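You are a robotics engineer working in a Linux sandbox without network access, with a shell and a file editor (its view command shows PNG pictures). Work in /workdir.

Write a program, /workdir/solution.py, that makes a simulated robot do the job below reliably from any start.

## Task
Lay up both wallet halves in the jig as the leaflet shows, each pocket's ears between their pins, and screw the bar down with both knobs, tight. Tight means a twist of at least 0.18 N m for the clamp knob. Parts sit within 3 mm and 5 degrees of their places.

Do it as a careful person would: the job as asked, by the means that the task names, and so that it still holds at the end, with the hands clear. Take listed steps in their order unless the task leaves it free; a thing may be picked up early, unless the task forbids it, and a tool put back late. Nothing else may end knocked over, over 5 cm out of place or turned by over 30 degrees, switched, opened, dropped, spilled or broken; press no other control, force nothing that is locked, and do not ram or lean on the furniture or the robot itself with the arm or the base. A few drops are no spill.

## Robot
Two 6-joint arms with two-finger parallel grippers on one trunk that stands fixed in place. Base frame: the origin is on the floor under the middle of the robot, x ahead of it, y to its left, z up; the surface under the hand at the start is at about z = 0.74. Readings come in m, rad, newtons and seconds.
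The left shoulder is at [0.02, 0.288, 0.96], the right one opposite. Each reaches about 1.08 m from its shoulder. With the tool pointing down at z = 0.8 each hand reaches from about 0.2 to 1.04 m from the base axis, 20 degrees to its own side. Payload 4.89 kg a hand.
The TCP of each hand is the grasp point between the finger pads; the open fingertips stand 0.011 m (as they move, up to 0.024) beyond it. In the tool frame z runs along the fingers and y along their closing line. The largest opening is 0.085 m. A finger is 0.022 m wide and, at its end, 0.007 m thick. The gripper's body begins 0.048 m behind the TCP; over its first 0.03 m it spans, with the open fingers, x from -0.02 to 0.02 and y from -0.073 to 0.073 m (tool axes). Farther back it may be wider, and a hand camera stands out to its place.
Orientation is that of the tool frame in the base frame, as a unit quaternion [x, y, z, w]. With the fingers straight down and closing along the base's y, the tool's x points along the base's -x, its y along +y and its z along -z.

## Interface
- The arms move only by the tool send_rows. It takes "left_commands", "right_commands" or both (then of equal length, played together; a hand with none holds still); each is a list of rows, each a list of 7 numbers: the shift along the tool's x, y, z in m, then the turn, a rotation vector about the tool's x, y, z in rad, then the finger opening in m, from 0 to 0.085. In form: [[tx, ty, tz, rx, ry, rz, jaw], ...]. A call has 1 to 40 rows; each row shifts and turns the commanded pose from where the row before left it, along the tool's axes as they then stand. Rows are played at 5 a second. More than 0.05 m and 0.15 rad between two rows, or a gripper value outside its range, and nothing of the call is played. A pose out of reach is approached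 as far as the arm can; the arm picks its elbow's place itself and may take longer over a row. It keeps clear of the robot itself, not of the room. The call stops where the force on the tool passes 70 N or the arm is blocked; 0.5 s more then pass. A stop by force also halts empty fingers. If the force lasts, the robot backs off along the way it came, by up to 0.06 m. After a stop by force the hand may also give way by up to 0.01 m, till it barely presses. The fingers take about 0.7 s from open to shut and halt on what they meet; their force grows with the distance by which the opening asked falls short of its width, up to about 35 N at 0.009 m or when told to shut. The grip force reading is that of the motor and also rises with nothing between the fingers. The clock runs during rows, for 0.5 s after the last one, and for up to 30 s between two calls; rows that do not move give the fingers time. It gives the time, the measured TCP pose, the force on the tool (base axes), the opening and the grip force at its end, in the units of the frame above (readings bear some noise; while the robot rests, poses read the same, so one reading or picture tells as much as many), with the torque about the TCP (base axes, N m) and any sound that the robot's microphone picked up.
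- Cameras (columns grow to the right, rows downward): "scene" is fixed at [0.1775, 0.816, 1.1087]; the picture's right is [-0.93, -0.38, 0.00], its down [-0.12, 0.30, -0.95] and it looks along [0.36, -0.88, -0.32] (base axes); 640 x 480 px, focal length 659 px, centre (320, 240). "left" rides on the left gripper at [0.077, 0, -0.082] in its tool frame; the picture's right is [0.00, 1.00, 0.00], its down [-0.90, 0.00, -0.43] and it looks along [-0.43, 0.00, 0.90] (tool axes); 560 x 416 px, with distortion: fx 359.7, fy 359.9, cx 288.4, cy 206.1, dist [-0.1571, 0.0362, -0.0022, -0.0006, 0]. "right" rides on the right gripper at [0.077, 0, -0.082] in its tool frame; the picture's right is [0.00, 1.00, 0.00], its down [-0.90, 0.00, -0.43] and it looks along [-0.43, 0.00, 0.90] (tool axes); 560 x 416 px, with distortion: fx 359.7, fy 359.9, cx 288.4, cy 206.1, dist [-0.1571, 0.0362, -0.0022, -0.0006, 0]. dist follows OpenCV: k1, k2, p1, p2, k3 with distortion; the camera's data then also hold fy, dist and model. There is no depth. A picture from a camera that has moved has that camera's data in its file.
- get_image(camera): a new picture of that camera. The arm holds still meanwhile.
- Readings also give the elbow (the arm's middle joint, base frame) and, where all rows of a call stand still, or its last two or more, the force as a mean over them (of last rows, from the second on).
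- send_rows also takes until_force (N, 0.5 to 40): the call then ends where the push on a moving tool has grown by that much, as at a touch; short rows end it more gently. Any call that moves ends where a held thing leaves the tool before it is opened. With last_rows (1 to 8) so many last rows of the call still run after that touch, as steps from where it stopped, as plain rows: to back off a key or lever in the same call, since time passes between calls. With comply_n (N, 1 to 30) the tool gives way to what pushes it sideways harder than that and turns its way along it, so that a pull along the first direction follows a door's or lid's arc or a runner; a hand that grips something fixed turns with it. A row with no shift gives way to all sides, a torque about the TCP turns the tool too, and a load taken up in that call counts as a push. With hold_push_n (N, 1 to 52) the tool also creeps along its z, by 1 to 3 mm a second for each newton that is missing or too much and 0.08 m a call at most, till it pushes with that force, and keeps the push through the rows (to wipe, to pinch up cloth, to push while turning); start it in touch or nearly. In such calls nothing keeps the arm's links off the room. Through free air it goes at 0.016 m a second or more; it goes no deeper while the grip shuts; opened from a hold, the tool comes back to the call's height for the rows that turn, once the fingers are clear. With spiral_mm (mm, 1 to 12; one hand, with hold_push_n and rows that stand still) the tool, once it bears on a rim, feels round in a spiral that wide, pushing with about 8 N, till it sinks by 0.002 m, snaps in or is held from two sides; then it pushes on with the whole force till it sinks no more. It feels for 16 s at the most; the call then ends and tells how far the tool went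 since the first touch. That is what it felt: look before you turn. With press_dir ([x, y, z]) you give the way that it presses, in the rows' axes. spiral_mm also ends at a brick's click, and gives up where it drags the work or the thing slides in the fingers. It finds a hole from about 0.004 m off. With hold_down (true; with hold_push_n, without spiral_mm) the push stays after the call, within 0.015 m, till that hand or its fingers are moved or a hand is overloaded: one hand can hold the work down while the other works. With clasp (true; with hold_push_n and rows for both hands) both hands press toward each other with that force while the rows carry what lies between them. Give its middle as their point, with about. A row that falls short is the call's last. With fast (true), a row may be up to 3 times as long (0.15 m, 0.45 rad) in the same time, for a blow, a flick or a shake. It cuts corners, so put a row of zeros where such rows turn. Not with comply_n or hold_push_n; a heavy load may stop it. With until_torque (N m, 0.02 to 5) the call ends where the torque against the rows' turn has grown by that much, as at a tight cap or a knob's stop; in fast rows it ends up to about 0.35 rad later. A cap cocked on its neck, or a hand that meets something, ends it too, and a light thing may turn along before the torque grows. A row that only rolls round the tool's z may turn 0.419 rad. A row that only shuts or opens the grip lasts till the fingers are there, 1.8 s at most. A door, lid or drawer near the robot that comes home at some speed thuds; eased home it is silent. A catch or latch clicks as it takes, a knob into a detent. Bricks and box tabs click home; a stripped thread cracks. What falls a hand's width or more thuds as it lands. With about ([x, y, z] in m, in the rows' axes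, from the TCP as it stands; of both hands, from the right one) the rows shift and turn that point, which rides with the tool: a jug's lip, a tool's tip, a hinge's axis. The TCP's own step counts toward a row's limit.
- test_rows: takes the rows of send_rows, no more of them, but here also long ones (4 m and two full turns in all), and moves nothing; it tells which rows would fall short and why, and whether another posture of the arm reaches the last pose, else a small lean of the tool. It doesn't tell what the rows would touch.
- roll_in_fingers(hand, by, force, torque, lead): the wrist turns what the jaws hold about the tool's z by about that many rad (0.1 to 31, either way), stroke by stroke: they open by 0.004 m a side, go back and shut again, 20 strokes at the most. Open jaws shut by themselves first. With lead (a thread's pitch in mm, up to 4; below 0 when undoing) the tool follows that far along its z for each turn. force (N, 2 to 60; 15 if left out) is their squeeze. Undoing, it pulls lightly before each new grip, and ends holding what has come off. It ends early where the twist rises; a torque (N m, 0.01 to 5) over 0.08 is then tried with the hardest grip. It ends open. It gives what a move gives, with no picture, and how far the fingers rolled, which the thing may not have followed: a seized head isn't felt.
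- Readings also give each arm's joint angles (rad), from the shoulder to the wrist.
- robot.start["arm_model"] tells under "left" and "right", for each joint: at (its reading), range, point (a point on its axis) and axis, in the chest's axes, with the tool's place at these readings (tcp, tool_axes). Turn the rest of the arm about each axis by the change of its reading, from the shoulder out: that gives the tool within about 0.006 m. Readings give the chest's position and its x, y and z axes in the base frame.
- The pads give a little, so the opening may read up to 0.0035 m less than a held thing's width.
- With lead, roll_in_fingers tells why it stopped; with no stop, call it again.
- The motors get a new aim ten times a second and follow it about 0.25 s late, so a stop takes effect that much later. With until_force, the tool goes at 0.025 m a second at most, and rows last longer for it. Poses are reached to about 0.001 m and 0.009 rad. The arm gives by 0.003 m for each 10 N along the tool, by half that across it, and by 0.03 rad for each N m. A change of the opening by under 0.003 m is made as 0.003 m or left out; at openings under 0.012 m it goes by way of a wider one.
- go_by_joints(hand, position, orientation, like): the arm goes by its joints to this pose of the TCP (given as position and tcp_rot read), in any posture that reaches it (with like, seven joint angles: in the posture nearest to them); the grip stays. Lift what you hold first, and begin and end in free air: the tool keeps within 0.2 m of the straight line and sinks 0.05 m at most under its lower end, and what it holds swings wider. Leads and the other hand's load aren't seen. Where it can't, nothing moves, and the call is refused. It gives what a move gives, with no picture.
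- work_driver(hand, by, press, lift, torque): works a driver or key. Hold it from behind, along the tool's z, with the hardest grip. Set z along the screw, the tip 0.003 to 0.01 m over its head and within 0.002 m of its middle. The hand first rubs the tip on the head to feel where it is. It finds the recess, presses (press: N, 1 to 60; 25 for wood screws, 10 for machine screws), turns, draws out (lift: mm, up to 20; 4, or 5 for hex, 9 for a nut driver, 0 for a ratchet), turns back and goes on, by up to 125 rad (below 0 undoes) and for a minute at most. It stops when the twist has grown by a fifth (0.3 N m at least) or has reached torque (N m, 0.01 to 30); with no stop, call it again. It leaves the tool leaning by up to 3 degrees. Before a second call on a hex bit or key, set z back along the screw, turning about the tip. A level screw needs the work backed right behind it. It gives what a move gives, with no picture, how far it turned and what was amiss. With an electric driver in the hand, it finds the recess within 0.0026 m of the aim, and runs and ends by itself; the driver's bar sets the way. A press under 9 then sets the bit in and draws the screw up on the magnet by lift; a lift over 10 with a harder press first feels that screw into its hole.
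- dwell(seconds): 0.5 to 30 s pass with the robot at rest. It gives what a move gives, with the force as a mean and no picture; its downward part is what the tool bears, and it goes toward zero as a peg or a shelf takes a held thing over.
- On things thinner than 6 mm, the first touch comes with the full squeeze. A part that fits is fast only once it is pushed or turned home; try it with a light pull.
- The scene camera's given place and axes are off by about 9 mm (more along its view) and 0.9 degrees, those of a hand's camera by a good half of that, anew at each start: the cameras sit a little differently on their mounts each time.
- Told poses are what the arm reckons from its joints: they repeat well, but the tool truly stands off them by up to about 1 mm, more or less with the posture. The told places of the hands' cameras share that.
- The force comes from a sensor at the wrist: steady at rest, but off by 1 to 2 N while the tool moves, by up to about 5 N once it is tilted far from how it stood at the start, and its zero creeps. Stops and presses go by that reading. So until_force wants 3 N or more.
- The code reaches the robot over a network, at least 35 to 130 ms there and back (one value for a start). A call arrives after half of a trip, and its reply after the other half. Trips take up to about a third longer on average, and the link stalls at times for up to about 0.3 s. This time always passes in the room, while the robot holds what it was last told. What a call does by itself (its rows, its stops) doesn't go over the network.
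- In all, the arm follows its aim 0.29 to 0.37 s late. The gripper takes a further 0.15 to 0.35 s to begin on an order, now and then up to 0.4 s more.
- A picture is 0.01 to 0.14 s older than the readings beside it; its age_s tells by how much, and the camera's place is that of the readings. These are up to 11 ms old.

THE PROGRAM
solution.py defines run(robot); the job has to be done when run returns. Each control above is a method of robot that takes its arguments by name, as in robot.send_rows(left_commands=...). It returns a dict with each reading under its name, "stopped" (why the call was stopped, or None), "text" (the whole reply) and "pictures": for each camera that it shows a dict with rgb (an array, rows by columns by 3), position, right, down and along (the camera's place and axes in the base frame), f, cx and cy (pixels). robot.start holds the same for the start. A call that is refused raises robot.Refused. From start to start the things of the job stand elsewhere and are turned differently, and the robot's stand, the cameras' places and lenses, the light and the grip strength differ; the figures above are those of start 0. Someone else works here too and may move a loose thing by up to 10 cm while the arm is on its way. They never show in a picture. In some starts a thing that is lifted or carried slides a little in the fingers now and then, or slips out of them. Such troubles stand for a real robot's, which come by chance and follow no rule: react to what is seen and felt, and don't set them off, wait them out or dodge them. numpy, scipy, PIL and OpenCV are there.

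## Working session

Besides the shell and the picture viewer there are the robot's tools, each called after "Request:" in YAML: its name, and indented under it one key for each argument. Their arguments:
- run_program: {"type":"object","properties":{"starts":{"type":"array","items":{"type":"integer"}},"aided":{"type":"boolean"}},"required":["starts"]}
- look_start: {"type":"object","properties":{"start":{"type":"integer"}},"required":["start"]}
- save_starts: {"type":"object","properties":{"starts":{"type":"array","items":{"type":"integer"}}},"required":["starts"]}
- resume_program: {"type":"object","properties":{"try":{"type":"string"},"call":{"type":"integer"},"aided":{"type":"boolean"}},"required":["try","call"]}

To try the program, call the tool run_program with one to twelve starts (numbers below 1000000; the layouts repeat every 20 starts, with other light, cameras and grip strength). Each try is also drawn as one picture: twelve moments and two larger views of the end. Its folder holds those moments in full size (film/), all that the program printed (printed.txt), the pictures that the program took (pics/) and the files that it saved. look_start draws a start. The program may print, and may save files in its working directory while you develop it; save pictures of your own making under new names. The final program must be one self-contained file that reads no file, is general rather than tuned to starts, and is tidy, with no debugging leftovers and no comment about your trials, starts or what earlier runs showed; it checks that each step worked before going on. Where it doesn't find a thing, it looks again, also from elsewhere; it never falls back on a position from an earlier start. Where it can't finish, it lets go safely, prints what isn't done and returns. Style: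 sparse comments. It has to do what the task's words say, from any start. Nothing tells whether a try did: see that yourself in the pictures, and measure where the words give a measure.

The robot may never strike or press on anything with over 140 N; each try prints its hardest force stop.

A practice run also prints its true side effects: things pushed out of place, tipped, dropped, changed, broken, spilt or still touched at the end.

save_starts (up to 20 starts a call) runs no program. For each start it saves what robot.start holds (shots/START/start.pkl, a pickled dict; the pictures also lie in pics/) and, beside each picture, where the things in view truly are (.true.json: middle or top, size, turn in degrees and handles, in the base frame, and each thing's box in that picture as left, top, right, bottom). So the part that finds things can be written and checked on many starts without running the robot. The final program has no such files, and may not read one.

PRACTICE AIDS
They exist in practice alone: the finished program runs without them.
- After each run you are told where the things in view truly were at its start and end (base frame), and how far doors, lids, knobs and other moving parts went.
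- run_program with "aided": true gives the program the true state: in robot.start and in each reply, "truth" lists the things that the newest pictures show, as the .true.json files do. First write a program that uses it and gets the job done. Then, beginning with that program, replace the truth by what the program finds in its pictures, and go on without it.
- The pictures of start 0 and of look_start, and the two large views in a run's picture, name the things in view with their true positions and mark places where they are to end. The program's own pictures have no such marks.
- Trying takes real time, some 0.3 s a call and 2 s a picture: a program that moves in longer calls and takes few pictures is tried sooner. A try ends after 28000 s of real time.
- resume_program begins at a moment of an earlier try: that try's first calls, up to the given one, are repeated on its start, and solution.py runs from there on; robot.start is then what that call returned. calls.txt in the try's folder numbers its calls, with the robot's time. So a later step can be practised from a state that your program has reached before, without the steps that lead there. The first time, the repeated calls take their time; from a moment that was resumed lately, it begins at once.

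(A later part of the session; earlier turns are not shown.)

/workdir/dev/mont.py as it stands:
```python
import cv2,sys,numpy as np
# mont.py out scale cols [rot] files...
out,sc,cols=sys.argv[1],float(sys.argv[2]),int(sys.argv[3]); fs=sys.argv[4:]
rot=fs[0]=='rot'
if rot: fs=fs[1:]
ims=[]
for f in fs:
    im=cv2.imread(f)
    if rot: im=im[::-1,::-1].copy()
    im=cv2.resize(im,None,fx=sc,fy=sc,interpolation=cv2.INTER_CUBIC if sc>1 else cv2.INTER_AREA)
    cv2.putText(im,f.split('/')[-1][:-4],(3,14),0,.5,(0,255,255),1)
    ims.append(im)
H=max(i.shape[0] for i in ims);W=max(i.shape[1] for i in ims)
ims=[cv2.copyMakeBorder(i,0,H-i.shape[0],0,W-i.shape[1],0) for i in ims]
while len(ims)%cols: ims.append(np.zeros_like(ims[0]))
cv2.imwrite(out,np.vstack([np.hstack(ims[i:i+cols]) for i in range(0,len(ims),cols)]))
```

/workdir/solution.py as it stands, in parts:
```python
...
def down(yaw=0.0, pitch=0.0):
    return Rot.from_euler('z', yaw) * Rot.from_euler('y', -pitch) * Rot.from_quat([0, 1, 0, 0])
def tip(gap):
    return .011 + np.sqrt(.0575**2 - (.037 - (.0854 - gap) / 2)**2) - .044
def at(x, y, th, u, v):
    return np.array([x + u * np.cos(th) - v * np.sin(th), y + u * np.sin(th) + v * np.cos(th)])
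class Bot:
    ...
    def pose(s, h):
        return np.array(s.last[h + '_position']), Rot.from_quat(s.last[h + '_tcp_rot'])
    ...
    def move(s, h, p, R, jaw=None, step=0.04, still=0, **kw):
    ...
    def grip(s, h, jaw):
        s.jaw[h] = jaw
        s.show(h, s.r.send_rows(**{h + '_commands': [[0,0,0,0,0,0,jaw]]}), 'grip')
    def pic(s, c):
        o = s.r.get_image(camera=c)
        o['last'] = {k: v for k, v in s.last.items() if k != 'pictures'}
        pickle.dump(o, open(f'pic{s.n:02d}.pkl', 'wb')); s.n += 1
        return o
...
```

```bash
cd /workdir; cat $(ls -d runs/* | tail -1)/printed.txt
```

```text
right to [ 0.5  -0.4   1.05] err [-0.6 -0.6  0.3] [-4. -2. -2.] None [-0.2, -0.8, 0.0] 0.0852 0.1 []
left to [0.6 0.3 0.9] err [-0.3 -0.2 -0.5] [2. 0. 0.] None [1.0, 1.1, 0.3] 0.0852 0.0 []
left to [0.6 0.3 0.9] err [0.9 0.1 0.2] [0. 0. 0.] None [0.3, 0.8, 0.2] 0.0852 0.1 []
left to [0.6 0.3 0.9] err [-0.3 -0.2  0.3] [0. 0. 0.] None [1.0, 0.5, 0.1] 0.0852 0.1 []
left to [0.6 0.3 0.9] err [-0.5  0.4 -0.5] [0. 0. 0.] None [0.6, 0.9, -0.1] 0.0852 0.0 []
grip left [0.5995, 0.3003, 0.8997] [0.0, 1.0, 0.0, 0.0] None F [0.8, 0.7, -0.4] [-0.09, 0.1, 0.02] 0.0852 0.1 []
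grip left [0.5995, 0.3003, 0.8996] [0.0, 1.0, 0.0, 0.0] None F [0.4, 0.7, -0.5] [-0.09, 0.04, 0.03] 0.0852 0.0 []
left to [0.55 0.3  0.9 ] err [ 0.3 -0.3 -0.2] [0. 0. 0.] None [0.3, 0.7, -0.3] 0.0852 0.1 []
left to [0.55 0.3  0.9 ] err [0.1 0.1 0.4] [0. 0. 0.] None [0.5, 0.4, -1.2] 0.0852 0.0 []
== black lining
left to [0.5701 0.4323 0.83  ] err [ 0.1  0.4 -0.1] [-2.  0. -0.] None [0.5, -0.7, 0.6] 0.0724 0.0 []
left to [0.5701 0.4323 0.7731] err [ 0.  -0.4  0.7] [ 0.  2. -0.] None [-0.3, 0.1, 0.3] 0.0724 0.0 []
left to [0.5701 0.4323 0.7731] err [-0.1 -0.5 -0.5] [ 0.  2. -0.] None [0.3, 0.3, 0.0] 0.0724 0.0 []
grip left [0.5696, 0.4328, 0.7727] [0.026, 1.0, 0.0, 0.0] None F [0.5, 0.6, 0.5] [-0.09, 0.04, 0.0] 0.06 17.8 []
left to [0.5701 0.4323 0.83  ] err [ 0.  -0.6 -0.6] [ 0.  2. -0.] None [-0.2, -0.2, -0.5] 0.06 18.5 []
left to [0.583 0.076 0.83 ] err [-0.9 -0.1  0.9] [ 4. -4.  6.] None [0.2, 0.7, -0.4] 0.06 18.5 []
left to [0.583  0.076  0.7991] err [0.9 0.6 0.4] [-4. -2. -4.] None [0.0, 0.0, -0.2] 0.06 18.9 []
left to [0.583  0.076  0.7991] err [-0.2  0.1  0.2] [-4.  0. -4.] None [-0.4, 1.5, -0.8] 0.06 19.2 []
left to [0.583  0.076  0.7841] err [-0.3  0.2  7.3] [ 6. -4.  6.] stopped in row 6 (left hand): the force on the tool changed by as much as was asked; the commanded pose now lies on the row's line, as far along as the tool got [0.1, 0.0, 0.0] 0.06 18.3 ["stopped in row 6 (left hand): the force on the tool changed by as much as was asked; the commanded pose now lies on the row's line, as far along as the tool got"]
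left to [0.583  0.076  0.7781] err [-0.6 -0.2  7.5] [ 6.  4. -2.] stopped in row 13 (left hand): the force on the tool changed by as much as was asked; the commanded pose now lies on the row's line, as far along as the tool got [-0.3, 0.7, -0.7] 0.06 19.0 ["stopped in row 13 (left hand): the force on the tool changed by as much as was asked; the commanded pose now lies on the row's line, as far along as the tool got"]
grip left [0.5824, 0.0758, 0.7857] [-0.001, 1.0, -0.003, -0.002] None F [0.1, 0.7, -0.8] [-0.11, 0.0, 0.0] 0.0668 0.0 []
left to [0.583 0.076 0.84 ] err [0.2 0.3 0.2] [-2.  6. -2.] None [-0.2, 0.8, -0.8] 0.0668 0.2 []
[{'name': 'black lining', 'centre': [0.627, 0.076, 0.768], 'size': [0.06, 0.136, 0.002], 'yaw': -90.0, 'tilt': 0, 'foot_top_z': [0.767, 0.769]}]
== tan skived pocket
left to [0.5129 0.333  0.83  ] err [ 1.2 -0.5 -0.2] [-0. -6.  8.] None [0.2, 0.9, 0.1] 0.0848 0.1 []
left to [0.5129 0.333  0.7689] err [ 0.4  0.2 -0.2] [-4. -2. -2.] None [0.4, 0.4, -0.5] 0.0848 0.1 []
left to [0.5129 0.333  0.7689] err [ 0.4  0.1 -0.1] [ 0.  6. -2.] None [0.3, 0.3, -0.4] 0.0848 0.1 []
grip left [0.5133, 0.3331, 0.7691] [0.025, 1.0, 0.0, -0.003] None F [0.6, 0.5, -0.4] [-0.08, 0.07, 0.01] 0.0748 19.4 []
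left to [0.5129 0.333  0.83  ] err [-0.6  0.6 -0.4] [ 0.  2. -2.] None [-0.7, 0.6, -0.9] 0.0748 19.1 []
left to [0.674 0.076 0.83 ] err [-0.9 -0.6  1.7] [ 0. -4.  8.] None [0.1, 0.2, -0.8] 0.0748 18.9 []
left to [0.674  0.076  0.7969] err [ 0.6 -0.5  0.3] [ 0. -4. -2.] None [0.3, 1.2, -0.5] 0.0748 19.0 []
left to [0.674  0.076  0.7969] err [-0.6  0.2  0.3] [ 4.  4. -2.] None [0.4, 1.1, -0.3] 0.0748 19.1 []
left to [0.674  0.076  0.7819] err [0.3 0.3 0.2] [ 0. -4. -2.] None [-0.7, 0.4, -0.6] 0.0748 18.7 []
left to [0.674  0.076  0.7759] err [0.1 0.3 3.9] [ 0. -2. -2.] stopped in row 10 (left hand): the force on the tool changed by as much as was asked; the commanded pose now lies on the row's line, as far along as the tool got [0.0, 0.5, 0.4] 0.0748 18.9 ["stopped in row 10 (left hand): the force on the tool changed by as much as was asked; the commanded pose now lies on the row's line, as far along as the tool got"]
grip left [0.6741, 0.0763, 0.7798] [-0.001, 1.0, 0.0, 0.001] None F [-0.1, 0.5, -0.7] [-0.08, -0.04, 0.02] 0.082 0.0 []
left to [0.674 0.076 0.84 ] err [ 0.3 -0.2  0.2] [ 0. -2. -2.] None [-0.4, 0.4, -1.2] 0.082 0.1 []
[{'name': 'tan skived pocket', 'centre': [0.636, 0.076, 0.769], 'size': [0.075, 0.086, 0.002], 'yaw': -90.0, 'tilt': 0, 'foot_top_z': [0.769, 0.77]}]
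== natural skived pocket
left to [0.5079 0.231  0.83  ] err [0.4 0.6 1. ] [0. 6. 4.] None [0.0, 0.5, -0.7] 0.0848 0.0 []
left to [0.5079 0.231  0.7689] err [0.8 0.4 0.2] [ 2. -0.  4.] None [0.0, 1.3, 0.3] 0.0848 0.0 []
left to [0.5079 0.231  0.7689] err [-0.1  0.3  0.1] [ 2. -2.  4.] None [0.0, 0.9, 0.4] 0.0848 0.1 []
grip left [0.5077, 0.2313, 0.7692] [0.024, 1.0, 0.002, -0.002] None F [-0.2, 1.0, 0.9] [-0.12, -0.04, 0.01] 0.0748 19.2 []
left to [0.5079 0.231  0.83  ] err [-0.7  0.2 -0.3] [ 2. -6.  2.] None [-0.5, 0.8, -0.8] 0.0748 18.8 []
left to [0.66  0.076 0.83 ] err [-0.2 -0.5 -0.9] [-4.  6.  2.] None [0.2, 0.6, -0.3] 0.0748 18.7 []
left to [0.66   0.076  0.7989] err [ 0.5 -0.1  0.1] [ 4. -8.  2.] None [0.2, 0.4, -0.3] 0.0748 19.2 []
left to [0.66   0.076  0.7989] err [ 0.5 -0.1  0.2] [-2.  6. -6.] None [0.6, 0.4, -0.6] 0.0748 19.1 []
left to [0.66   0.076  0.7839] err [-0.4  0.1  0.3] [ 2. -4.  2.] None [-0.1, 0.1, 0.3] 0.0748 18.4 []
left to [0.66   0.076  0.7779] err [-0.2  0.1  6. ] [ 2. -2.  2.] stopped in row 5 (left hand): the force on the tool changed by as much as was asked; the commanded pose now lies on the row's line, as far along as the tool got [0.1, 0.6, 1.0] 0.0748 19.5 ["stopped in row 5 (left hand): the force on the tool changed by as much as was asked; the commanded pose now lies on the row's line, as far along as the tool got"]
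grip left [0.6598, 0.076, 0.7839] [0.001, 1.0, -0.001, 0.001] None F [-0.1, 0.3, 0.3] [-0.04, -0.01, 0.01] 0.082 0.1 []
left to [0.66  0.076 0.84 ] err [-0.4  0.  -0.4] [ 2. -2.  2.] None [-0.6, -0.2, -1.1] 0.082 0.0 []
[{'name': 'natural skived pocket', 'centre': [0.622, 0.076, 0.771], 'size': [0.075, 0.086, 0.002], 'yaw': -90.0, 'tilt': 0, 'foot_top_z': [0.77, 0.772]}]
== tan skived pocket
left to [0.5189 0.434  0.83  ] err [-1.  -0.3  1.9] [-4. -2. -0.] None [0.5, 0.4, -0.5] 0.0848 0.0 []
left to [0.5189 0.434  0.7689] err [ 0.2 -0.   0.1] [ 2.  4. -0.] None [0.2, 1.1, 0.0] 0.0848 0.1 []
left to [0.5189 0.434  0.7689] err [ 0.1 -0.   0.1] [ 0.  4. -0.] None [0.3, 0.7, 0.0] 0.0848 0.1 []
grip left [0.5191, 0.434, 0.7692] [0.026, 1.0, 0.0, -0.002] None F [0.4, 0.6, 0.3] [-0.09, 0.09, 0.01] 0.0748 19.1 []
left to [0.5189 0.434  0.83  ] err [-0.8 -0.2  0.1] [-2. -2. -0.] None [-0.2, -0.1, -0.1] 0.0748 18.6 []
left to [0.646 0.076 0.83 ] err [-0.3  0.  -0.3] [-2.  2.  4.] None [0.0, 0.7, -0.4] 0.0748 18.9 []
left to [0.646  0.076  0.8009] err [1.  0.2 0.6] [ 8. -4. -6.] None [0.1, 0.8, -0.4] 0.0748 18.5 []
left to [0.646  0.076  0.8009] err [ 0.1 -0.4  0.5] [-2.  0.  4.] None [0.5, 0.8, -0.1] 0.0748 19.0 []
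left to [0.646  0.076  0.7859] err [ 0.2  0.8 -0.2] [0. 0. 2.] None [2.3, 0.0, 1.1] 0.0748 19.6 []
left to [0.646  0.076  0.7799] err [0.2 0.7 5.6] [ 2. -4.  0.] stopped in row 4 (left hand): the force on the tool changed by as much as was asked; the commanded pose now lies on the row's line, as far along as the tool got [1.5, 0.2, 1.3] 0.0748 18.7 ["stopped in row 4 (left hand): the force on the tool changed by as much as was asked; the commanded pose now lies on the row's line, as far along as the tool got"]
grip left [0.6462, 0.0766, 0.7855] [0.0, 1.0, 0.004, 0.0] None F [0.2, 0.5, 0.1] [-0.09, 0.02, 0.01] 0.082 0.1 []
left to [0.646 0.076 0.84 ] err [-0.7  0.2  0.7] [6. 2. 0.] None [-0.6, 0.7, -0.6] 0.082 0.0 []
[{'name': 'tan skived pocket', 'centre': [0.636, 0.076, 0.769], 'size': [0.075, 0.086, 0.002], 'yaw': -90.0, 'tilt': 0, 'foot_top_z': [0.769, 0.77]}, {'name': 'tan skived pocket', 'centre': [0.608, 0.077, 0.773], 'size': [0.075, 0.086, 0.002], 'yaw': -90.0, 'tilt': 0, 'foot_top_z': [0.772, 0.773]}]
== red tooled pocket
left to [0.623  0.3272 0.83  ] err [-1.   0.7 -0.3] [-4. -6. -4.] None [0.0, -0.3, -0.1] 0.0848 0.0 []
left to [0.623  0.3272 0.7689] err [-0.2 -0.5 -0. ] [6. 4. 6.] None [0.9, 0.5, -0.1] 0.0848 0.0 []
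left to [0.623  0.3272 0.7689] err [ 0.5 -0.1 -0. ] [-6. -2. -4.] None [0.4, 0.3, -0.3] 0.0848 0.1 []
grip left [0.6234, 0.327, 0.769] [0.024, 1.0, 0.003, 0.001] None F [0.6, 0.5, -0.1] [-0.07, 0.09, 0.02] 0.0748 18.9 []
left to [0.623  0.3272 0.83  ] err [-0.1  0.3  0. ] [-2.  2. -4.] None [-0.2, 0.8, -0.3] 0.0748 18.7 []
left to [0.632 0.076 0.83 ] err [-1.5 -0.3  0.8] [2. 0. 6.] None [0.6, 0.3, -1.0] 0.0748 18.3 []
left to [0.632  0.076  0.8029] err [0.4 0.6 1. ] [ 4. -2. -2.] None [-0.2, -0.4, -0.3] 0.0748 18.8 []
left to [0.632  0.076  0.8029] err [-0.6  0.  -0.2] [ 4.  0. -2.] None [-0.2, -0.2, -0.5] 0.0748 18.7 []
left to [0.632  0.076  0.7879] err [ 0.5 -0.2 -0.4] [-6.  2. -2.] None [-0.1, 0.6, -0.3] 0.0748 18.8 []
left to [0.632  0.076  0.7819] err [ 0.5 -0.4  4.4] [-6.  2. -2.] stopped in row 7 (left hand): the force on the tool changed by as much as was asked; the commanded pose now lies on the row's line, as far along as the tool got [0.2, 1.0, 0.1] 0.0748 19.0 ["stopped in row 7 (left hand): the force on the tool changed by as much as was asked; the commanded pose now lies on the row's line, as far along as the tool got"]
grip left [0.6325, 0.0757, 0.7864] [0.004, 1.0, 0.003, -0.002] None F [-0.3, 0.7, 0.0] [-0.1, -0.04, 0.01] 0.082 0.1 []
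left to [0.632 0.076 0.84 ] err [-0.4 -0.2  0.2] [ 4. -2. -2.] None [-1.4, 0.9, -1.2] 0.082 0.1 []
[{'name': 'red tooled pocket', 'centre': [0.598, 0.076, 0.774], 'size': [0.075, 0.078, 0.002], 'yaw': -90.0, 'tilt': 0, 'foot_top_z': [0.773, 0.775]}]
left to [0.6  0.06 0.88] err [-0.4  0.4 -0.4] [ 2. -6. -2.] None [1.3, 0.3, -1.2] 0.082 0.2 []
```

```bash
cd /workdir; P=runs/005_start12/pics; F=($(ls $P/*_left.png | tail -n +2)); python3 dev/mont.py dev/m.png 1.15 3 rot ${F[1]} ${F[2]} ${F[3]} ${F[4]} ${F[5]} ${F[6]} ${F[8]} ${F[11]} ${F[12]} ${F[18]} ${F[32]} ${F[35]}
```

```text
(no output)
```

View /workdir/dev/m.png

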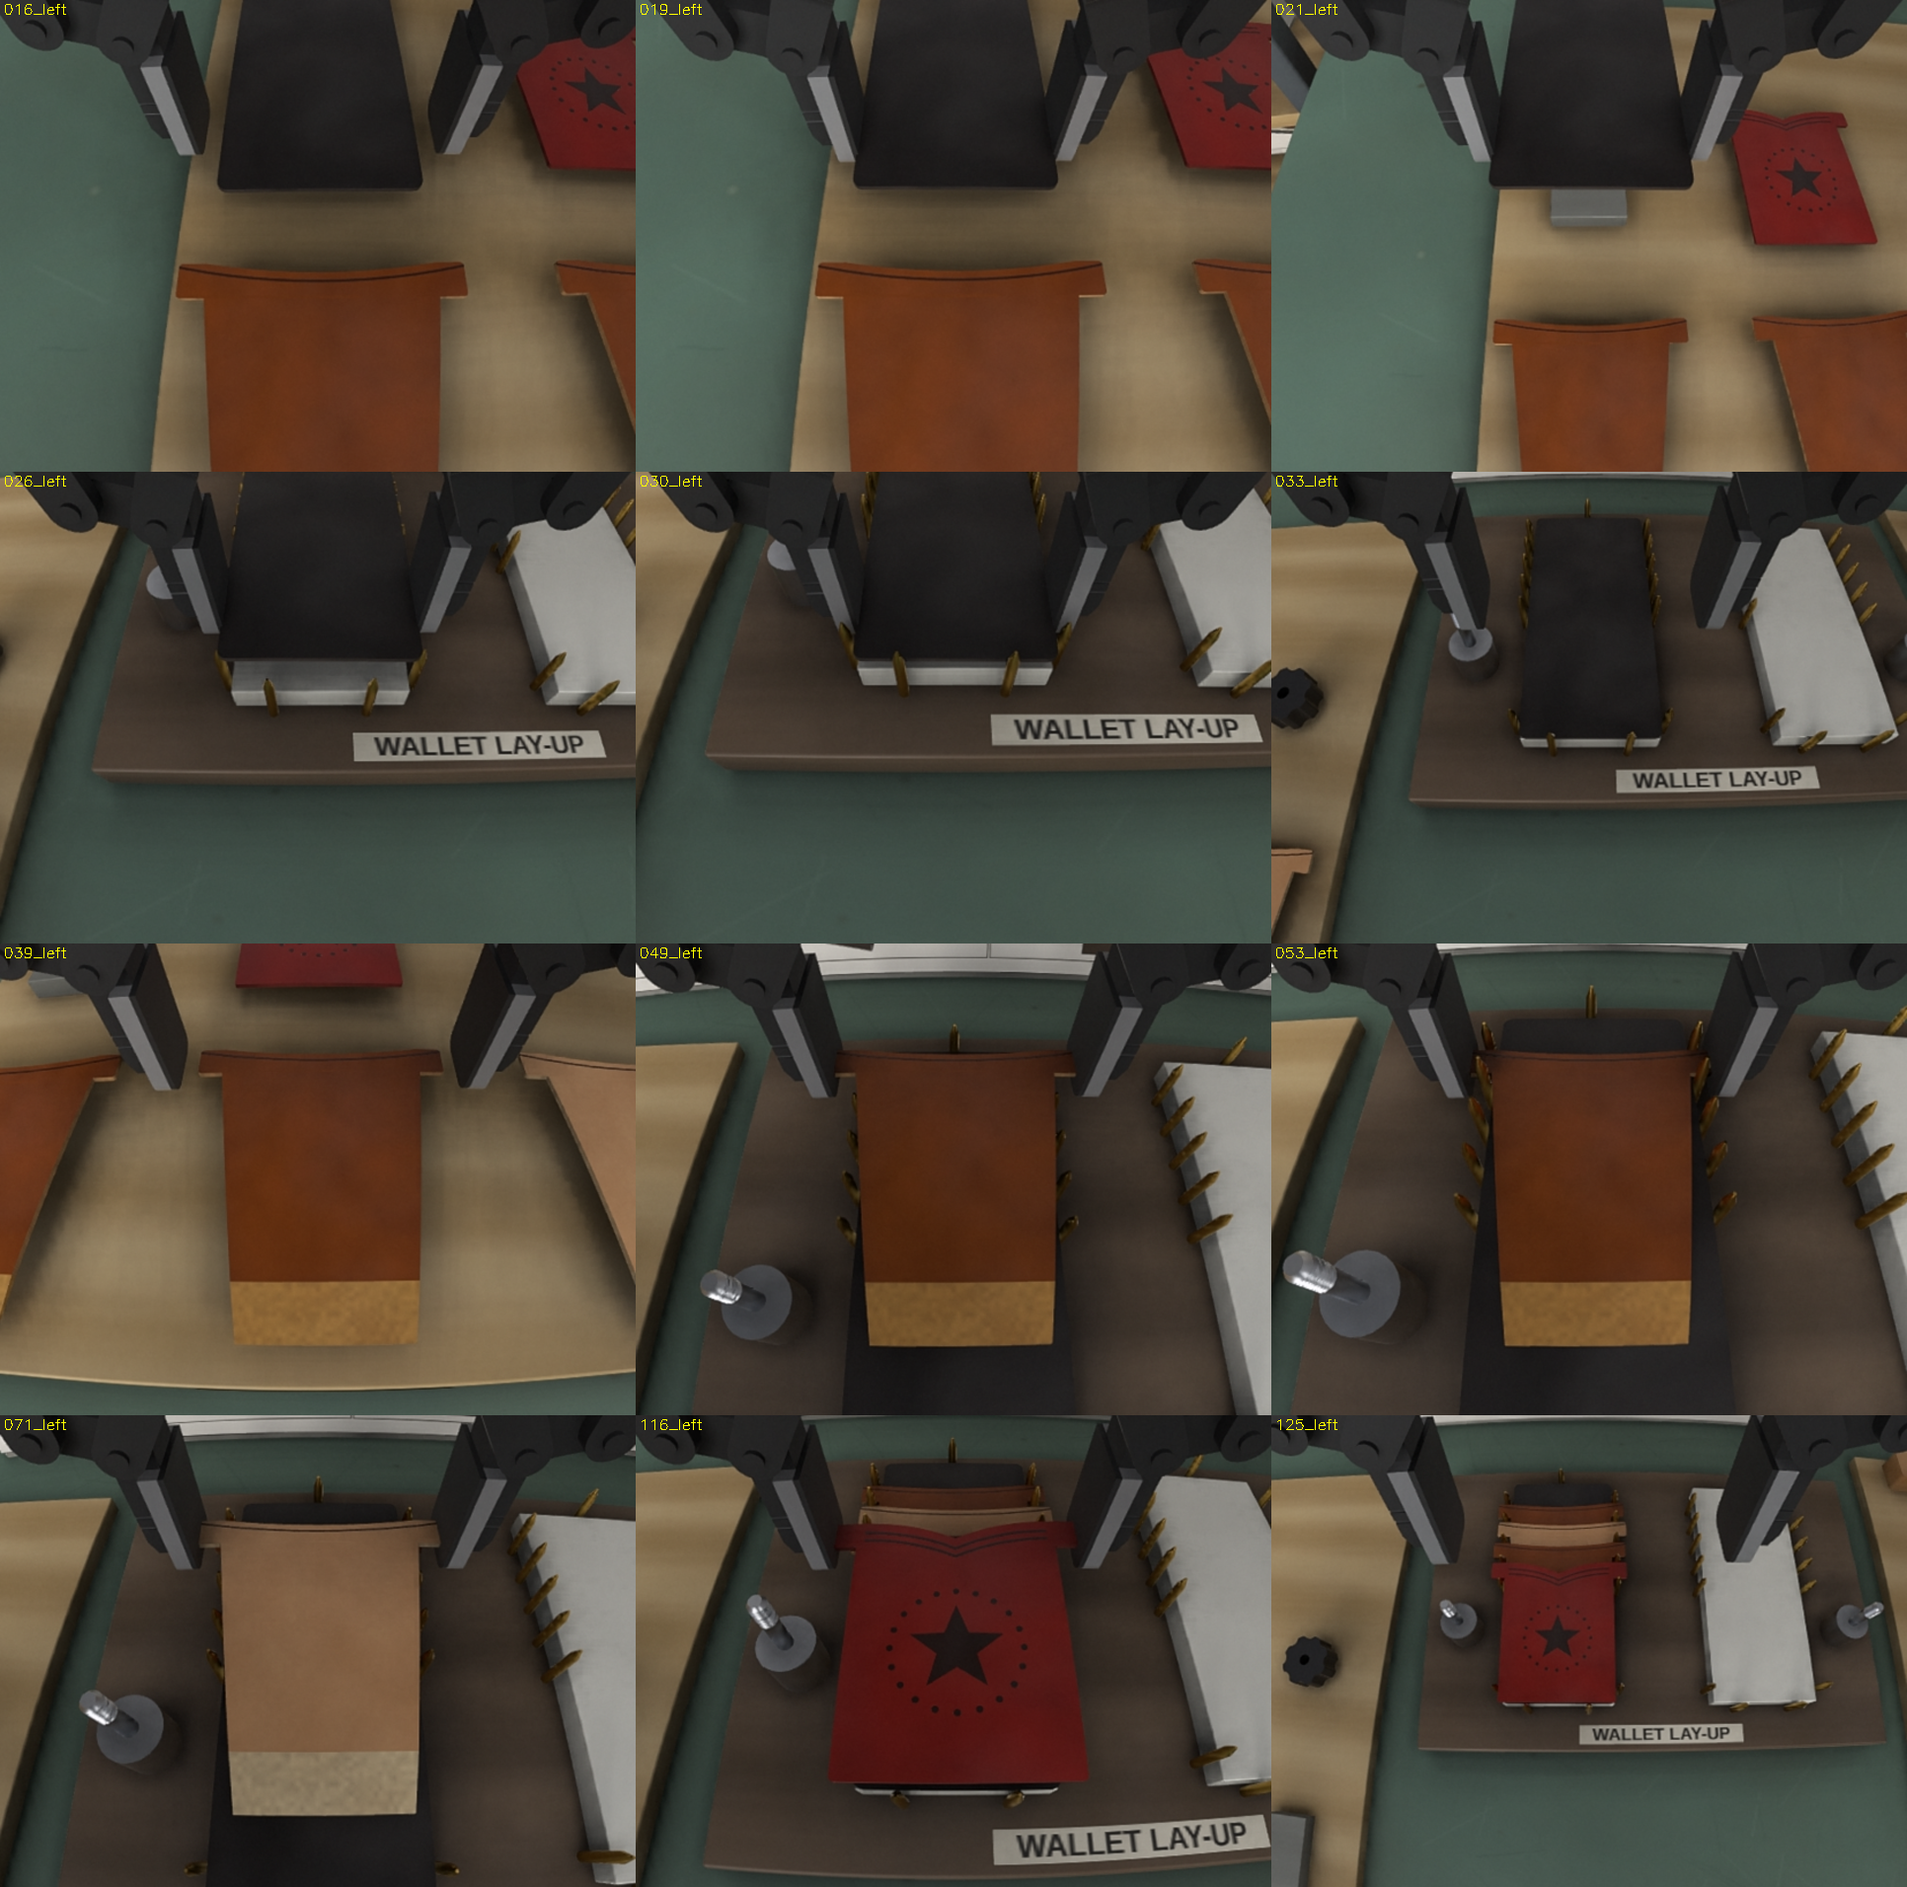

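```bash
cd /workdir; python3 - <<'E'
t=open('dev/bot.txt').read()
t=t.replace("s.n = 0\n","s.n = 0; s.cmd = {h: s.pose(h) for h in s.jaw}\n",1)
t=t.replace("p0, R0 = s.pose(h)\n","p0, R0 = s.cmd[h]\n")
t=t.replace("p1, R1 = s.pose(h)\n","p1, R1 = s.pose(h); s.cmd[h] = (p1, R1) if out['stopped'] or 'hold_push_n' in kw or 'comply_n' in kw else (p, R)\n")
t=t.replace("round(), out['stopped'], out[h+'_force'],","round(), out[h+'_force'], out[h+'_ft_torque'],")
open('dev/bot.txt','w').write(t)
E
cat dev/bot.txt > solution.py; cat >> solution.py <<'E'
def run(robot):
    b = Bot(robot); h = 'right'
    b.move('left', [.5, .4, 1.0], down())
    P = {'l': (.621, -.39), 't1': (.488, -.286), 'n': (.489, -.184), 't2': (.487, -.388), 'r': (.602, -.288)}
    th = np.radians(-1)
    z = .767
    for n, gu, w, pu in (('l', -.044, .06, .002), ('t1', .038, .075, .011), ('n', .038, .075, -.003), ('t2', .038, .075, -.017), ('r', .034, .075, -.027)):
        print('==', n)
        x, y = P[n]; g = at(x, y, th, gu, 0); zg = .754 + tip(w)
        b.move(h, [*g, .83], down(th), jaw=min(.085, w + .012)); b.pic(h)
        b.move(h, [*g, zg], down(th), step=.02)
        b.grip(h, w - .004)
        b.move(h, [*g, .83], down(th), step=.02); b.pic(h)
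        q = at(.625, .02, 0, pu + gu, -.056)
        b.move(h, [*q, .83], down(0))
        zp = zg - .758 + z
        b.move(h, [*q, zp + .018], down(0), step=.02, still=3); b.pic(h)
        for dz in ((.013, .011, .009, .007, .005, .003, .002, .001, 0) if n in 'lr' else (.002, 0)):
            b.move(h, [*q, zp + dz], down(0), step=.003, still=3)
        b.grip(h, w + .007)
        b.move(h, [*q, .84], down(0), step=.02); o = b.pic(h)
        z += .0016
    print('== bar')
    g = (.728, -.289); R = down(np.pi / 2 + th); zg = .752 + tip(.024)
    b.move(h, [*g, .90], R, jaw=.085); b.pic(h)
    b.move(h, [*g, .83], R, jaw=.045); b.pic(h)
    b.move(h, [*g, zg], R, step=.02); b.pic(h)
    b.grip(h, .014); b.pic(h)
    b.move(h, [*g, .85], R, step=.02); b.pic(h)
    q = at(.625, .02, 0, -.0225, 0); R = down(np.pi / 2)
    b.move(h, [*q, .85], R); b.pic(h)
    zp = zg - .749 + .775
    b.move(h, [*q, zp + .028], R, step=.02, still=3); b.pic(h); b.pic('scene')
E
```

```text
(no output)
```

Request:
resume_program:
  try: "005_start12"
  call: 106
  aided: true

```text
start 12: the program ran to its end; ended at 243 s after 100 calls; force stops 0; side effects: wl bar is still touched; picture: runs/006_start12/film.png
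truly, at the start (base frame, m): wallet jig middle [0.625, 0.02, 0.77], turned -90.0 degrees; black lining middle [0.614, 0.43, 0.759], turned -93.0 degrees; tan skived pocket middle [0.475, 0.335, 0.759], turned -93.0 degrees; natural skived pocket middle [0.47, 0.233, 0.759], turned -93.0 degrees; tan skived pocket middle [0.481, 0.436, 0.759], turned -93.0 degrees; red tooled pocket middle [0.589, 0.329, 0.759], turned -93.0 degrees; black lining middle [0.621, -0.39, 0.759], turned -91.0 degrees; tan skived pocket middle [0.487, -0.388, 0.759], turned -91.0 degrees; natural skived pocket middle [0.489, -0.184, 0.759], turned -91.0 degrees; tan skived pocket middle [0.488, -0.286, 0.759], turned -91.0 degrees; red tooled pocket middle [0.602, -0.288, 0.759], turned -91.0 degrees; clamp bar middle [0.728, -0.289, 0.757], turned -91.0 degrees; clamp knob middle [0.584, 0.227, 0.757], turned -93.0 degrees; clamp knob middle [0.603, -0.186, 0.757], turned -91.0 degrees; parts board middle [0.577, 0.33, 0.749], turned -93.0 degrees; parts board middle [0.59, -0.287, 0.749], turned -91.0 degrees
truly, at the end (base frame, m): wallet jig middle [0.625, 0.02, 0.77], turned -90.0 degrees; black lining middle [0.627, 0.076, 0.768], turned -90.0 degrees; tan skived pocket middle [0.636, 0.076, 0.769], turned -90.0 degrees; natural skived pocket middle [0.622, 0.075, 0.771], turned -90.0 degrees; tan skived pocket middle [0.608, 0.077, 0.773], turned -90.0 degrees; red tooled pocket middle [0.598, 0.076, 0.774], turned -90.0 degrees; black lining middle [0.628, -0.036, 0.768], turned -90.0 degrees; tan skived pocket middle [0.608, -0.037, 0.772], turned -89.0 degrees; natural skived pocket middle [0.622, -0.037, 0.771], turned -90.0 degrees; tan skived pocket middle [0.636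, -0.037, 0.769], turned -90.0 degrees; red tooled pocket middle [0.598, -0.036, 0.774], turned -90.0 degrees; clamp bar middle [0.604, 0.02, 0.811], turned -90.0 degrees; clamp knob middle [0.584, 0.227, 0.757], turned -93.0 degrees; clamp knob middle [0.603, -0.186, 0.757], turned -91.0 degrees; wallet leaflet middle [0.872, 0.057, 0.873], turned -90.0 degrees; parts board middle [0.577, 0.33, 0.749], turned -93.0 degrees
to [ 0.636  -0.2886  0.83  ] err [-0.5  0.7 -0.5] [-6.  0.  1.] [0.3, 0.2, -0.3] [-0.03, 0.04, -0.03] 0.0748 18.7 []
right to [ 0.632 -0.036  0.83 ] err [ 0.2  0.9 -0.2] [4. 2. 2.] [0.3, -0.7, -0.8] [0.13, 0.01, -0.04] 0.0748 18.9 []
right to [ 0.632  -0.036   0.8023] err [ 0.7  0.9 -0.5] [4. 2. 2.] [0.1, -0.3, 0.4] [0.05, 0.02, 0.01] 0.0748 19.5 []
right to [ 0.632  -0.036   0.7973] err [ 0.8  0.9 -0.2] [4. 2. 2.] [-0.1, 0.0, 0.6] [0.0, -0.01, -0.02] 0.0748 19.8 []
right to [ 0.632  -0.036   0.7953] err [ 0.8  0.9 -0.2] [4. 2. 2.] [-0.3, -0.4, 0.4] [0.06, -0.05, -0.02] 0.0748 19.3 []
right to [ 0.632  -0.036   0.7933] err [ 0.7  0.8 -0.2] [4. 2. 2.] [0.6, -0.4, 0.1] [0.05, 0.08, -0.01] 0.0748 18.8 []
right to [ 0.632  -0.036   0.7913] err [ 0.9  0.7 -0.3] [4. 2. 2.] [0.1, 0.0, -0.3] [0.01, 0.0, -0.02] 0.0748 18.9 []
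right to [ 0.632  -0.036   0.7893] err [ 0.7  0.9 -0.3] [4. 2. 2.] [0.1, -0.5, -0.2] [0.09, 0.01, -0.02] 0.0748 19.4 []
right to [ 0.632  -0.036   0.7873] err [ 1.   0.7 -0. ] [4. 2. 2.] [0.0, -0.4, 0.8] [0.06, -0.02, -0.01] 0.0748 18.8 []
right to [ 0.632  -0.036   0.7863] err [1.  0.7 0.8] [6. 0. 2.] [-0.3, -0.2, 2.4] [0.03, -0.05, -0.02] 0.0748 19.6 []
right to [ 0.632  -0.036   0.7853] err [1.  0.8 1.5] [6. 0. 2.] [-1.0, -0.5, 4.0] [0.03, -0.06, 0.01] 0.0748 19.3 []
right to [ 0.632  -0.036   0.7843] err [0.8 1.  2.4] [ 8. -2.  2.] [-1.9, -0.8, 6.8] [-0.04, -0.1, -0.03] 0.0748 19.7 []
grip right [0.6327, -0.035, 0.787] [0.001, 1.0, -0.004, 0.001] None F [-0.3, -0.4, 0.0] [0.08, -0.04, 0.0] 0.082 0.0 []
right to [ 0.632 -0.036  0.84 ] err [-0.2  0.8  0. ] [-2.  2.  2.] [0.0, -0.5, -0.3] [0.09, -0.02, -0.03] 0.082 0.0 []
== bar
right to [ 0.728 -0.289  0.9  ] err [ 0.3  0.5 -0.4] [ 1. -1. -0.] [-0.2, 0.1, -0.7] [0.0, -0.03, -0.01] 0.0848 0.0 []
right to [ 0.728 -0.289  0.83 ] err [ 0.2  0.3 -0.2] [ 3. -3. -0.] [0.1, -0.5, 0.0] [0.09, -0.01, 0.0] 0.0448 0.2 []
right to [ 0.728  -0.289   0.7762] err [0.2 0.6 0.4] [ 3. -3. -0.] [0.3, -0.3, -0.4] [0.06, 0.01, -0.01] 0.0448 0.1 []
grip right [0.7281, -0.2882, 0.7765] [-0.701, 0.713, 0.0, 0.002] None F [0.5, -0.4, 0.0] [0.04, 0.0, 0.01] 0.024 27.1 []
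right to [ 0.728 -0.289  0.85 ] err [-0.2  0.5  0.2] [ 3. -3. -0.] [0.2, 0.1, -0.7] [-0.01, 0.05, -0.05] 0.024 26.3 []
right to [0.6025 0.02   0.85  ] err [0.1 0.5 0.3] [ 1. -1.  3.] [0.1, -0.5, -0.8] [0.09, 0.02, -0.02] 0.024 26.7 []
right to [0.6025 0.02   0.8302] err [ 0.2  0.6 -0.1] [ 1. -4.  3.] [0.0, -0.7, -0.5] [0.11, -0.01, 0.0] 0.024 26.8 []
```

```bash
cd /workdir; ls runs; cat $(ls -d runs/* | tail -1)/printed.txt; tail -3 $(ls -d runs/* | tail -1)/calls.txt
```

```text
002_start1
003_start1
004_start12
005_start12
006_start12
left to [0.5 0.4 1. ] err [0.1 0.5 1.3] [ 0.  0. -2.] [1.0, 0.1, 0.2] [-0.01, 0.13, 0.01] 0.0852 0.0 []
== l
right to [ 0.577  -0.3892  0.83  ] err [0.2 0.  0.2] [0. 2. 1.] [0.3, -0.2, 0.5] [0.04, 0.0, 0.0] 0.0724 0.0 []
right to [ 0.577  -0.3892  0.7731] err [0.4 0.1 0.2] [-2. -2.  1.] [0.3, -0.7, 0.3] [0.12, 0.03, -0.03] 0.0724 0.2 []
grip right [0.5773, -0.3891, 0.7734] [0.009, 1.0, 0.001, 0.001] None F [0.4, -0.7, 0.6] [0.12, 0.05, -0.03] 0.06 18.2 []
right to [ 0.577  -0.3892  0.83  ] err [-0.1  0.3 -0.1] [-2. -2.  1.] [-0.4, -0.3, -0.8] [0.08, -0.04, -0.04] 0.06 18.4 []
right to [ 0.583 -0.036  0.83 ] err [0.2 1.2 0. ] [ 0. -4.  0.] [-0.6, 0.5, -0.9] [-0.04, -0.11, -0.04] 0.06 18.6 []
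right to [ 0.583  -0.036   0.8001] err [0.8 1.2 0.2] [-2.  0.  0.] [0.2, 0.0, -0.3] [0.01, 0.03, 0.0] 0.06 18.4 []
right to [ 0.583  -0.036   0.7951] err [0.6 1.1 0.4] [-2.  0.  0.] [-0.1, -0.1, 0.1] [0.03, -0.02, -0.02] 0.06 18.2 []
right to [ 0.583  -0.036   0.7931] err [0.6 0.9 0.2] [-2.  0.  2.] [0.0, 0.0, 0.4] [-0.02, -0.04, -0.04] 0.06 18.0 []
right to [ 0.583  -0.036   0.7911] err [0.3 0.8 0.7] [-2. -4.  4.] [-0.8, -1.1, 1.3] [0.07, -0.13, -0.1] 0.06 18.4 []
right to [ 0.583  -0.036   0.7891] err [0.2 0.7 0.3] [-2.  0.  2.] [-1.6, -0.7, 0.0] [0.0, -0.11, -0.08] 0.06 17.9 []
right to [ 0.583  -0.036   0.7871] err [0.2 0.5 0.3] [-2.  0.  2.] [-0.3, -0.8, 0.4] [0.07, -0.04, -0.05] 0.06 18.4 []
right to [ 0.583  -0.036   0.7851] err [0.5 0.6 0.1] [-2.  0.  2.] [-0.1, -0.7, 0.4] [0.07, 0.0, -0.04] 0.06 18.2 []
right to [ 0.583  -0.036   0.7841] err [0.5 0.6 0.6] [-4.  0.  2.] [-0.2, -0.1, 1.7] [0.1, -0.01, -0.06] 0.06 18.5 []
right to [ 0.583  -0.036   0.7831] err [0.2 0.5 1.7] [-6.  0.  2.] [-0.7, -1.0, 5.4] [0.16, 0.03, -0.06] 0.06 18.3 []
right to [ 0.583  -0.036   0.7821] err [0.2 0.4 2.6] [-8.  0.  2.] [-0.6, -1.3, 6.5] [0.21, 0.02, -0.06] 0.06 18.1 []
grip right [0.5831, -0.0356, 0.7847] [0.001, 1.0, 0.004, 0.0] None F [0.3, 0.0, 0.3] [0.01, 0.02, -0.02] 0.0672 0.1 []
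right to [ 0.583 -0.036  0.84 ] err [0.2 0.2 0.6] [ 0. -2.  2.] [0.1, -0.5, -0.4] [0.08, 0.0, -0.03] 0.0672 0.1 []
== t1
right to [ 0.526  -0.2867  0.83  ] err [0.1 0.4 0.7] [ 2. -0.  1.] [-0.1, 0.3, -0.6] [-0.03, 0.0, -0.01] 0.0852 0.0 []
right to [ 0.526  -0.2867  0.7689] err [0.5 0.3 0.2] [0. 0. 1.] [0.4, 0.0, 0.3] [0.03, 0.02, 0.0] 0.0852 0.1 []
grip right [0.5265, -0.2864, 0.7692] [0.009, 1.0, 0.001, 0.0] None F [0.3, 0.0, 0.6] [0.02, 0.03, 0.0] 0.0748 18.6 []
right to [ 0.526  -0.2867  0.83  ] err [0.3 0.5 0.1] [0. 0. 1.] [0.0, -0.4, -0.7] [0.09, 0.02, -0.03] 0.0748 19.1 []
right to [ 0.674 -0.036  0.83 ] err [ 0.1  1.1 -0.5] [0. 4. 0.] [0.0, -0.8, 0.3] [0.14, -0.02, -0.05] 0.0748 18.8 []
right to [ 0.674  -0.036   0.7975] err [0.1 0.6 0.3] [-2. -2.  0.] [0.5, -0.5, -0.1] [0.1, 0.07, -0.01] 0.0748 19.2 []
right to [ 0.674  -0.036   0.7815] err [0.2 0.7 0.3] [-2. -2.  0.] [0.1, -0.1, -0.4] [0.03, 0.0, 0.0] 0.0748 19.4 []
right to [ 0.674  -0.036   0.7795] err [0.1 0.6 0.4] [-2. -2.  0.] [0.3, -0.1, -0.5] [0.03, 0.01, 0.01] 0.0748 18.9 []
grip right [0.6741, -0.0354, 0.7799] [0.0, 1.0, 0.001, 0.001] None F [0.2, -0.1, -0.3] [0.03, 0.01, 0.0] 0.082 0.1 []
right to [ 0.674 -0.036  0.84 ] err [0.3 0.5 0.3] [-2. -2.  0.] [-0.1, -0.1, -0.1] [0.03, -0.04, -0.03] 0.082 0.1 []
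== n
right to [ 0.527  -0.1847  0.83  ] err [-0.1  0.9  0. ] [ 2. -4.  1.] [0.8, -0.5, -0.4] [0.07, 0.13, 0.01] 0.0848 0.0 []
right to [ 0.527  -0.1847  0.7689] err [ 0.1  0.8 -0.3] [ 6. -0.  1.] [-0.1, -0.6, 0.0] [0.1, -0.01, -0.01] 0.0848 0.0 []
grip right [0.5271, -0.1838, 0.7688] [0.009, 1.0, -0.003, 0.0] None F [0.0, -0.7, 0.6] [0.1, 0.02, -0.01] 0.0748 19.1 []
right to [ 0.527  -0.1847  0.83  ] err [ 0.2  0.8 -0.7] [ 6. -0.  1.] [-0.2, -0.2, -0.6] [0.02, -0.03, 0.0] 0.0748 18.8 []
right to [ 0.66  -0.036  0.83 ] err [ 0.3  1.2 -0.5] [4. 4. 0.] [-0.1, -0.7, -0.1] [0.11, -0.04, -0.02] 0.0748 19.0 []
right to [ 0.66   -0.036   0.7991] err [0.1 0.7 0.3] [ 2. -2.  0.] [-0.1, -0.5, 0.1] [0.09, -0.03, 0.01] 0.0748 18.9 []
right to [ 0.66   -0.036   0.7831] err [0.2 1.  1. ] [ 2. -4.  2.] [-0.5, 0.1, 3.3] [-0.04, 0.0, -0.02] 0.0748 19.2 []
right to [ 0.66   -0.036   0.7811] err [0.3 0.9 2.6] [ 2. -4.  2.] [-2.7, 1.6, 5.8] [-0.05, -0.03, -0.06] 0.0748 19.3 []
grip right [0.6603, -0.0351, 0.7842] [0.001, 1.0, -0.001, 0.002] None F [-0.1, 0.0, -0.1] [0.03, -0.02, 0.0] 0.082 0.2 []
right to [ 0.66  -0.036  0.84 ] err [ 0.3  0.4 -0.6] [ 2. -4.  2.] [-0.1, -0.2, -0.7] [0.04, -0.01, -0.03] 0.082 0.1 []
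== t2
right to [ 0.525  -0.3887  0.83  ] err [-0.3  0.7 -0.4] [-4. -2.  1.] [0.2, -0.2, -0.5] [0.03, 0.02, -0.04] 0.0848 0.0 []
right to [ 0.525  -0.3887  0.7689] err [ 0.2  0.7 -0.2] [-2.  2.  1.] [0.2, 0.3, 0.6] [-0.04, 0.02, 0.0] 0.0848 0.0 []
grip right [0.5251, -0.388, 0.7688] [0.009, 1.0, 0.001, -0.001] None F [0.4, 0.2, 1.1] [-0.01, 0.06, 0.01] 0.0748 18.8 []
right to [ 0.525  -0.3887  0.83  ] err [-0.6  1.3 -0.2] [-2.  2.  1.] [-0.1, 0.0, -0.6] [0.01, -0.01, -0.04] 0.0748 18.9 []
right to [ 0.646 -0.036  0.83 ] err [ 0.1  0.7 -0.4] [0. 4. 0.] [-0.3, -0.9, 0.1] [0.14, -0.05, -0.01] 0.0748 18.9 []
right to [ 0.646  -0.036   0.8007] err [ 0.3  0.7 -0.5] [0. 2. 0.] [0.0, -0.5, -0.3] [0.1, -0.01, 0.0] 0.0748 18.7 []
right to [ 0.646  -0.036   0.7847] err [-0.1  0.9  1. ] [0. 2. 2.] [-1.1, 0.0, 2.7] [0.05, 0.0, -0.03] 0.0748 18.8 []
right to [ 0.646  -0.036   0.7827] err [-0.1  0.8  2.5] [2. 0. 2.] [-2.0, 1.6, 5.5] [-0.02, 0.01, -0.07] 0.0748 19.6 []
grip right [0.6458, -0.0352, 0.7855] [0.0, 1.0, 0.0, -0.001] None F [0.2, -0.4, 0.1] [0.08, 0.02, 0.0] 0.082 0.0 []
right to [ 0.646 -0.036  0.84 ] err [ 0.4  0.9 -0.6] [0. 2. 0.] [0.0, -0.6, -0.2] [0.12, -0.01, -0.03] 0.082 0.1 []
== r
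right to [ 0.636  -0.2886  0.83  ] err [-0.6  0.4 -0.4] [-8.  0.  1.] [0.4, -0.1, -0.2] [0.03, 0.09, -0.02] 0.0848 0.0 []
right to [ 0.636  -0.2886  0.7689] err [ 0.3  0.5 -0.6] [-4.  0.  1.] [0.0, 0.1, -0.3] [0.01, 0.0, 0.02] 0.0848 0.0 []
grip right [0.6362, -0.2881, 0.7685] [0.009, 1.0, 0.003, 0.0] None F [-0.1, 0.2, 0.0] [0.0, 0.0, 0.0] 0.0748 18.8 []
right to [ 0.636  -0.2886  0.83  ] err [-0.5  0.7 -0.5] [-6.  0.  1.] [0.3, 0.2, -0.3] [-0.03, 0.04, -0.03] 0.0748 18.7 []
right to [ 0.632 -0.036  0.83 ] err [ 0.2  0.9 -0.2] [4. 2. 2.] [0.3, -0.7, -0.8] [0.13, 0.01, -0.04] 0.0748 18.9 []
right to [ 0.632  -0.036   0.8023] err [ 0.7  0.9 -0.5] [4. 2. 2.] [0.1, -0.3, 0.4] [0.05, 0.02, 0.01] 0.0748 19.5 []
right to [ 0.632  -0.036   0.7973] err [ 0.8  0.9 -0.2] [4. 2. 2.] [-0.1, 0.0, 0.6] [0.0, -0.01, -0.02] 0.0748 19.8 []
right to [ 0.632  -0.036   0.7953] err [ 0.8  0.9 -0.2] [4. 2. 2.] [-0.3, -0.4, 0.4] [0.06, -0.05, -0.02] 0.0748 19.3 []
right to [ 0.632  -0.036   0.7933] err [ 0.7  0.8 -0.2] [4. 2. 2.] [0.6, -0.4, 0.1] [0.05, 0.08, -0.01] 0.0748 18.8 []
right to [ 0.632  -0.036   0.7913] err [ 0.9  0.7 -0.3] [4. 2. 2.] [0.1, 0.0, -0.3] [0.01, 0.0, -0.02] 0.0748 18.9 []
right to [ 0.632  -0.036   0.7893] err [ 0.7  0.9 -0.3] [4. 2. 2.] [0.1, -0.5, -0.2] [0.09, 0.01, -0.02] 0.0748 19.4 []
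right to [ 0.632  -0.036   0.7873] err [ 1.   0.7 -0. ] [4. 2. 2.] [0.0, -0.4, 0.8] [0.06, -0.02, -0.01] 0.0748 18.8 []
right to [ 0.632  -0.036   0.7863] err [1.  0.7 0.8] [6. 0. 2.] [-0.3, -0.2, 2.4] [0.03, -0.05, -0.02] 0.0748 19.6 []
right to [ 0.632  -0.036   0.7853] err [1.  0.8 1.5] [6. 0. 2.] [-1.0, -0.5, 4.0] [0.03, -0.06, 0.01] 0.0748 19.3 []
right to [ 0.632  -0.036   0.7843] err [0.8 1.  2.4] [ 8. -2.  2.] [-1.9, -0.8, 6.8] [-0.04, -0.1, -0.03] 0.0748 19.7 []
grip right [0.6327, -0.035, 0.787] [0.001, 1.0, -0.004, 0.001] None F [-0.3, -0.4, 0.0] [0.08, -0.04, 0.0] 0.082 0.0 []
right to [ 0.632 -0.036  0.84 ] err [-0.2  0.8  0. ] [-2.  2.  2.] [0.0, -0.5, -0.3] [0.09, -0.02, -0.03] 0.082 0.0 []
== bar
right to [ 0.728 -0.289  0.9  ] err [ 0.3  0.5 -0.4] [ 1. -1. -0.] [-0.2, 0.1, -0.7] [0.0, -0.03, -0.01] 0.0848 0.0 []
right to [ 0.728 -0.289  0.83 ] err [ 0.2  0.3 -0.2] [ 3. -3. -0.] [0.1, -0.5, 0.0] [0.09, -0.01, 0.0] 0.0448 0.2 []
right to [ 0.728  -0.289   0.7762] err [0.2 0.6 0.4] [ 3. -3. -0.] [0.3, -0.3, -0.4] [0.06, 0.01, -0.01] 0.0448 0.1 []
grip right [0.7281, -0.2882, 0.7765] [-0.701, 0.713, 0.0, 0.002] None F [0.5, -0.4, 0.0] [0.04, 0.0, 0.01] 0.024 27.1 []
right to [ 0.728 -0.289  0.85 ] err [-0.2  0.5  0.2] [ 3. -3. -0.] [0.2, 0.1, -0.7] [-0.01, 0.05, -0.05] 0.024 26.3 []
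right to [0.6025 0.02   0.85  ] err [0.1 0.5 0.3] [ 1. -1.  3.] [0.1, -0.5, -0.8] [0.09, 0.02, -0.02] 0.024 26.7 []
right to [0.6025 0.02   0.8302] err [ 0.2  0.6 -0.1] [ 1. -4.  3.] [0.0, -0.7, -0.5] [0.11, -0.01, 0.0] 0.024 26.8 []
204 242.5 s send_rows
205 242.8 s get_image
206 242.8 s get_image
```

```bash
cd /workdir; P=runs/006_start12/pics; F=($(ls $P/*_right.png | tail -n 7)); python3 dev/mont.py dev/m.png 1.15 3 rot ${F[0]} ${F[1]} ${F[3]} ${F[4]} ${F[5]} ${F[6]}; ls runs/006_start12/film
```

```text
00_0s.png
01_17s.png
02_33s.png
03_50s.png
04_67s.png
05_85s.png
06_111s.png
07_130s.png
08_157s.png
09_184s.png
10_218s.png
11_243s.png
```

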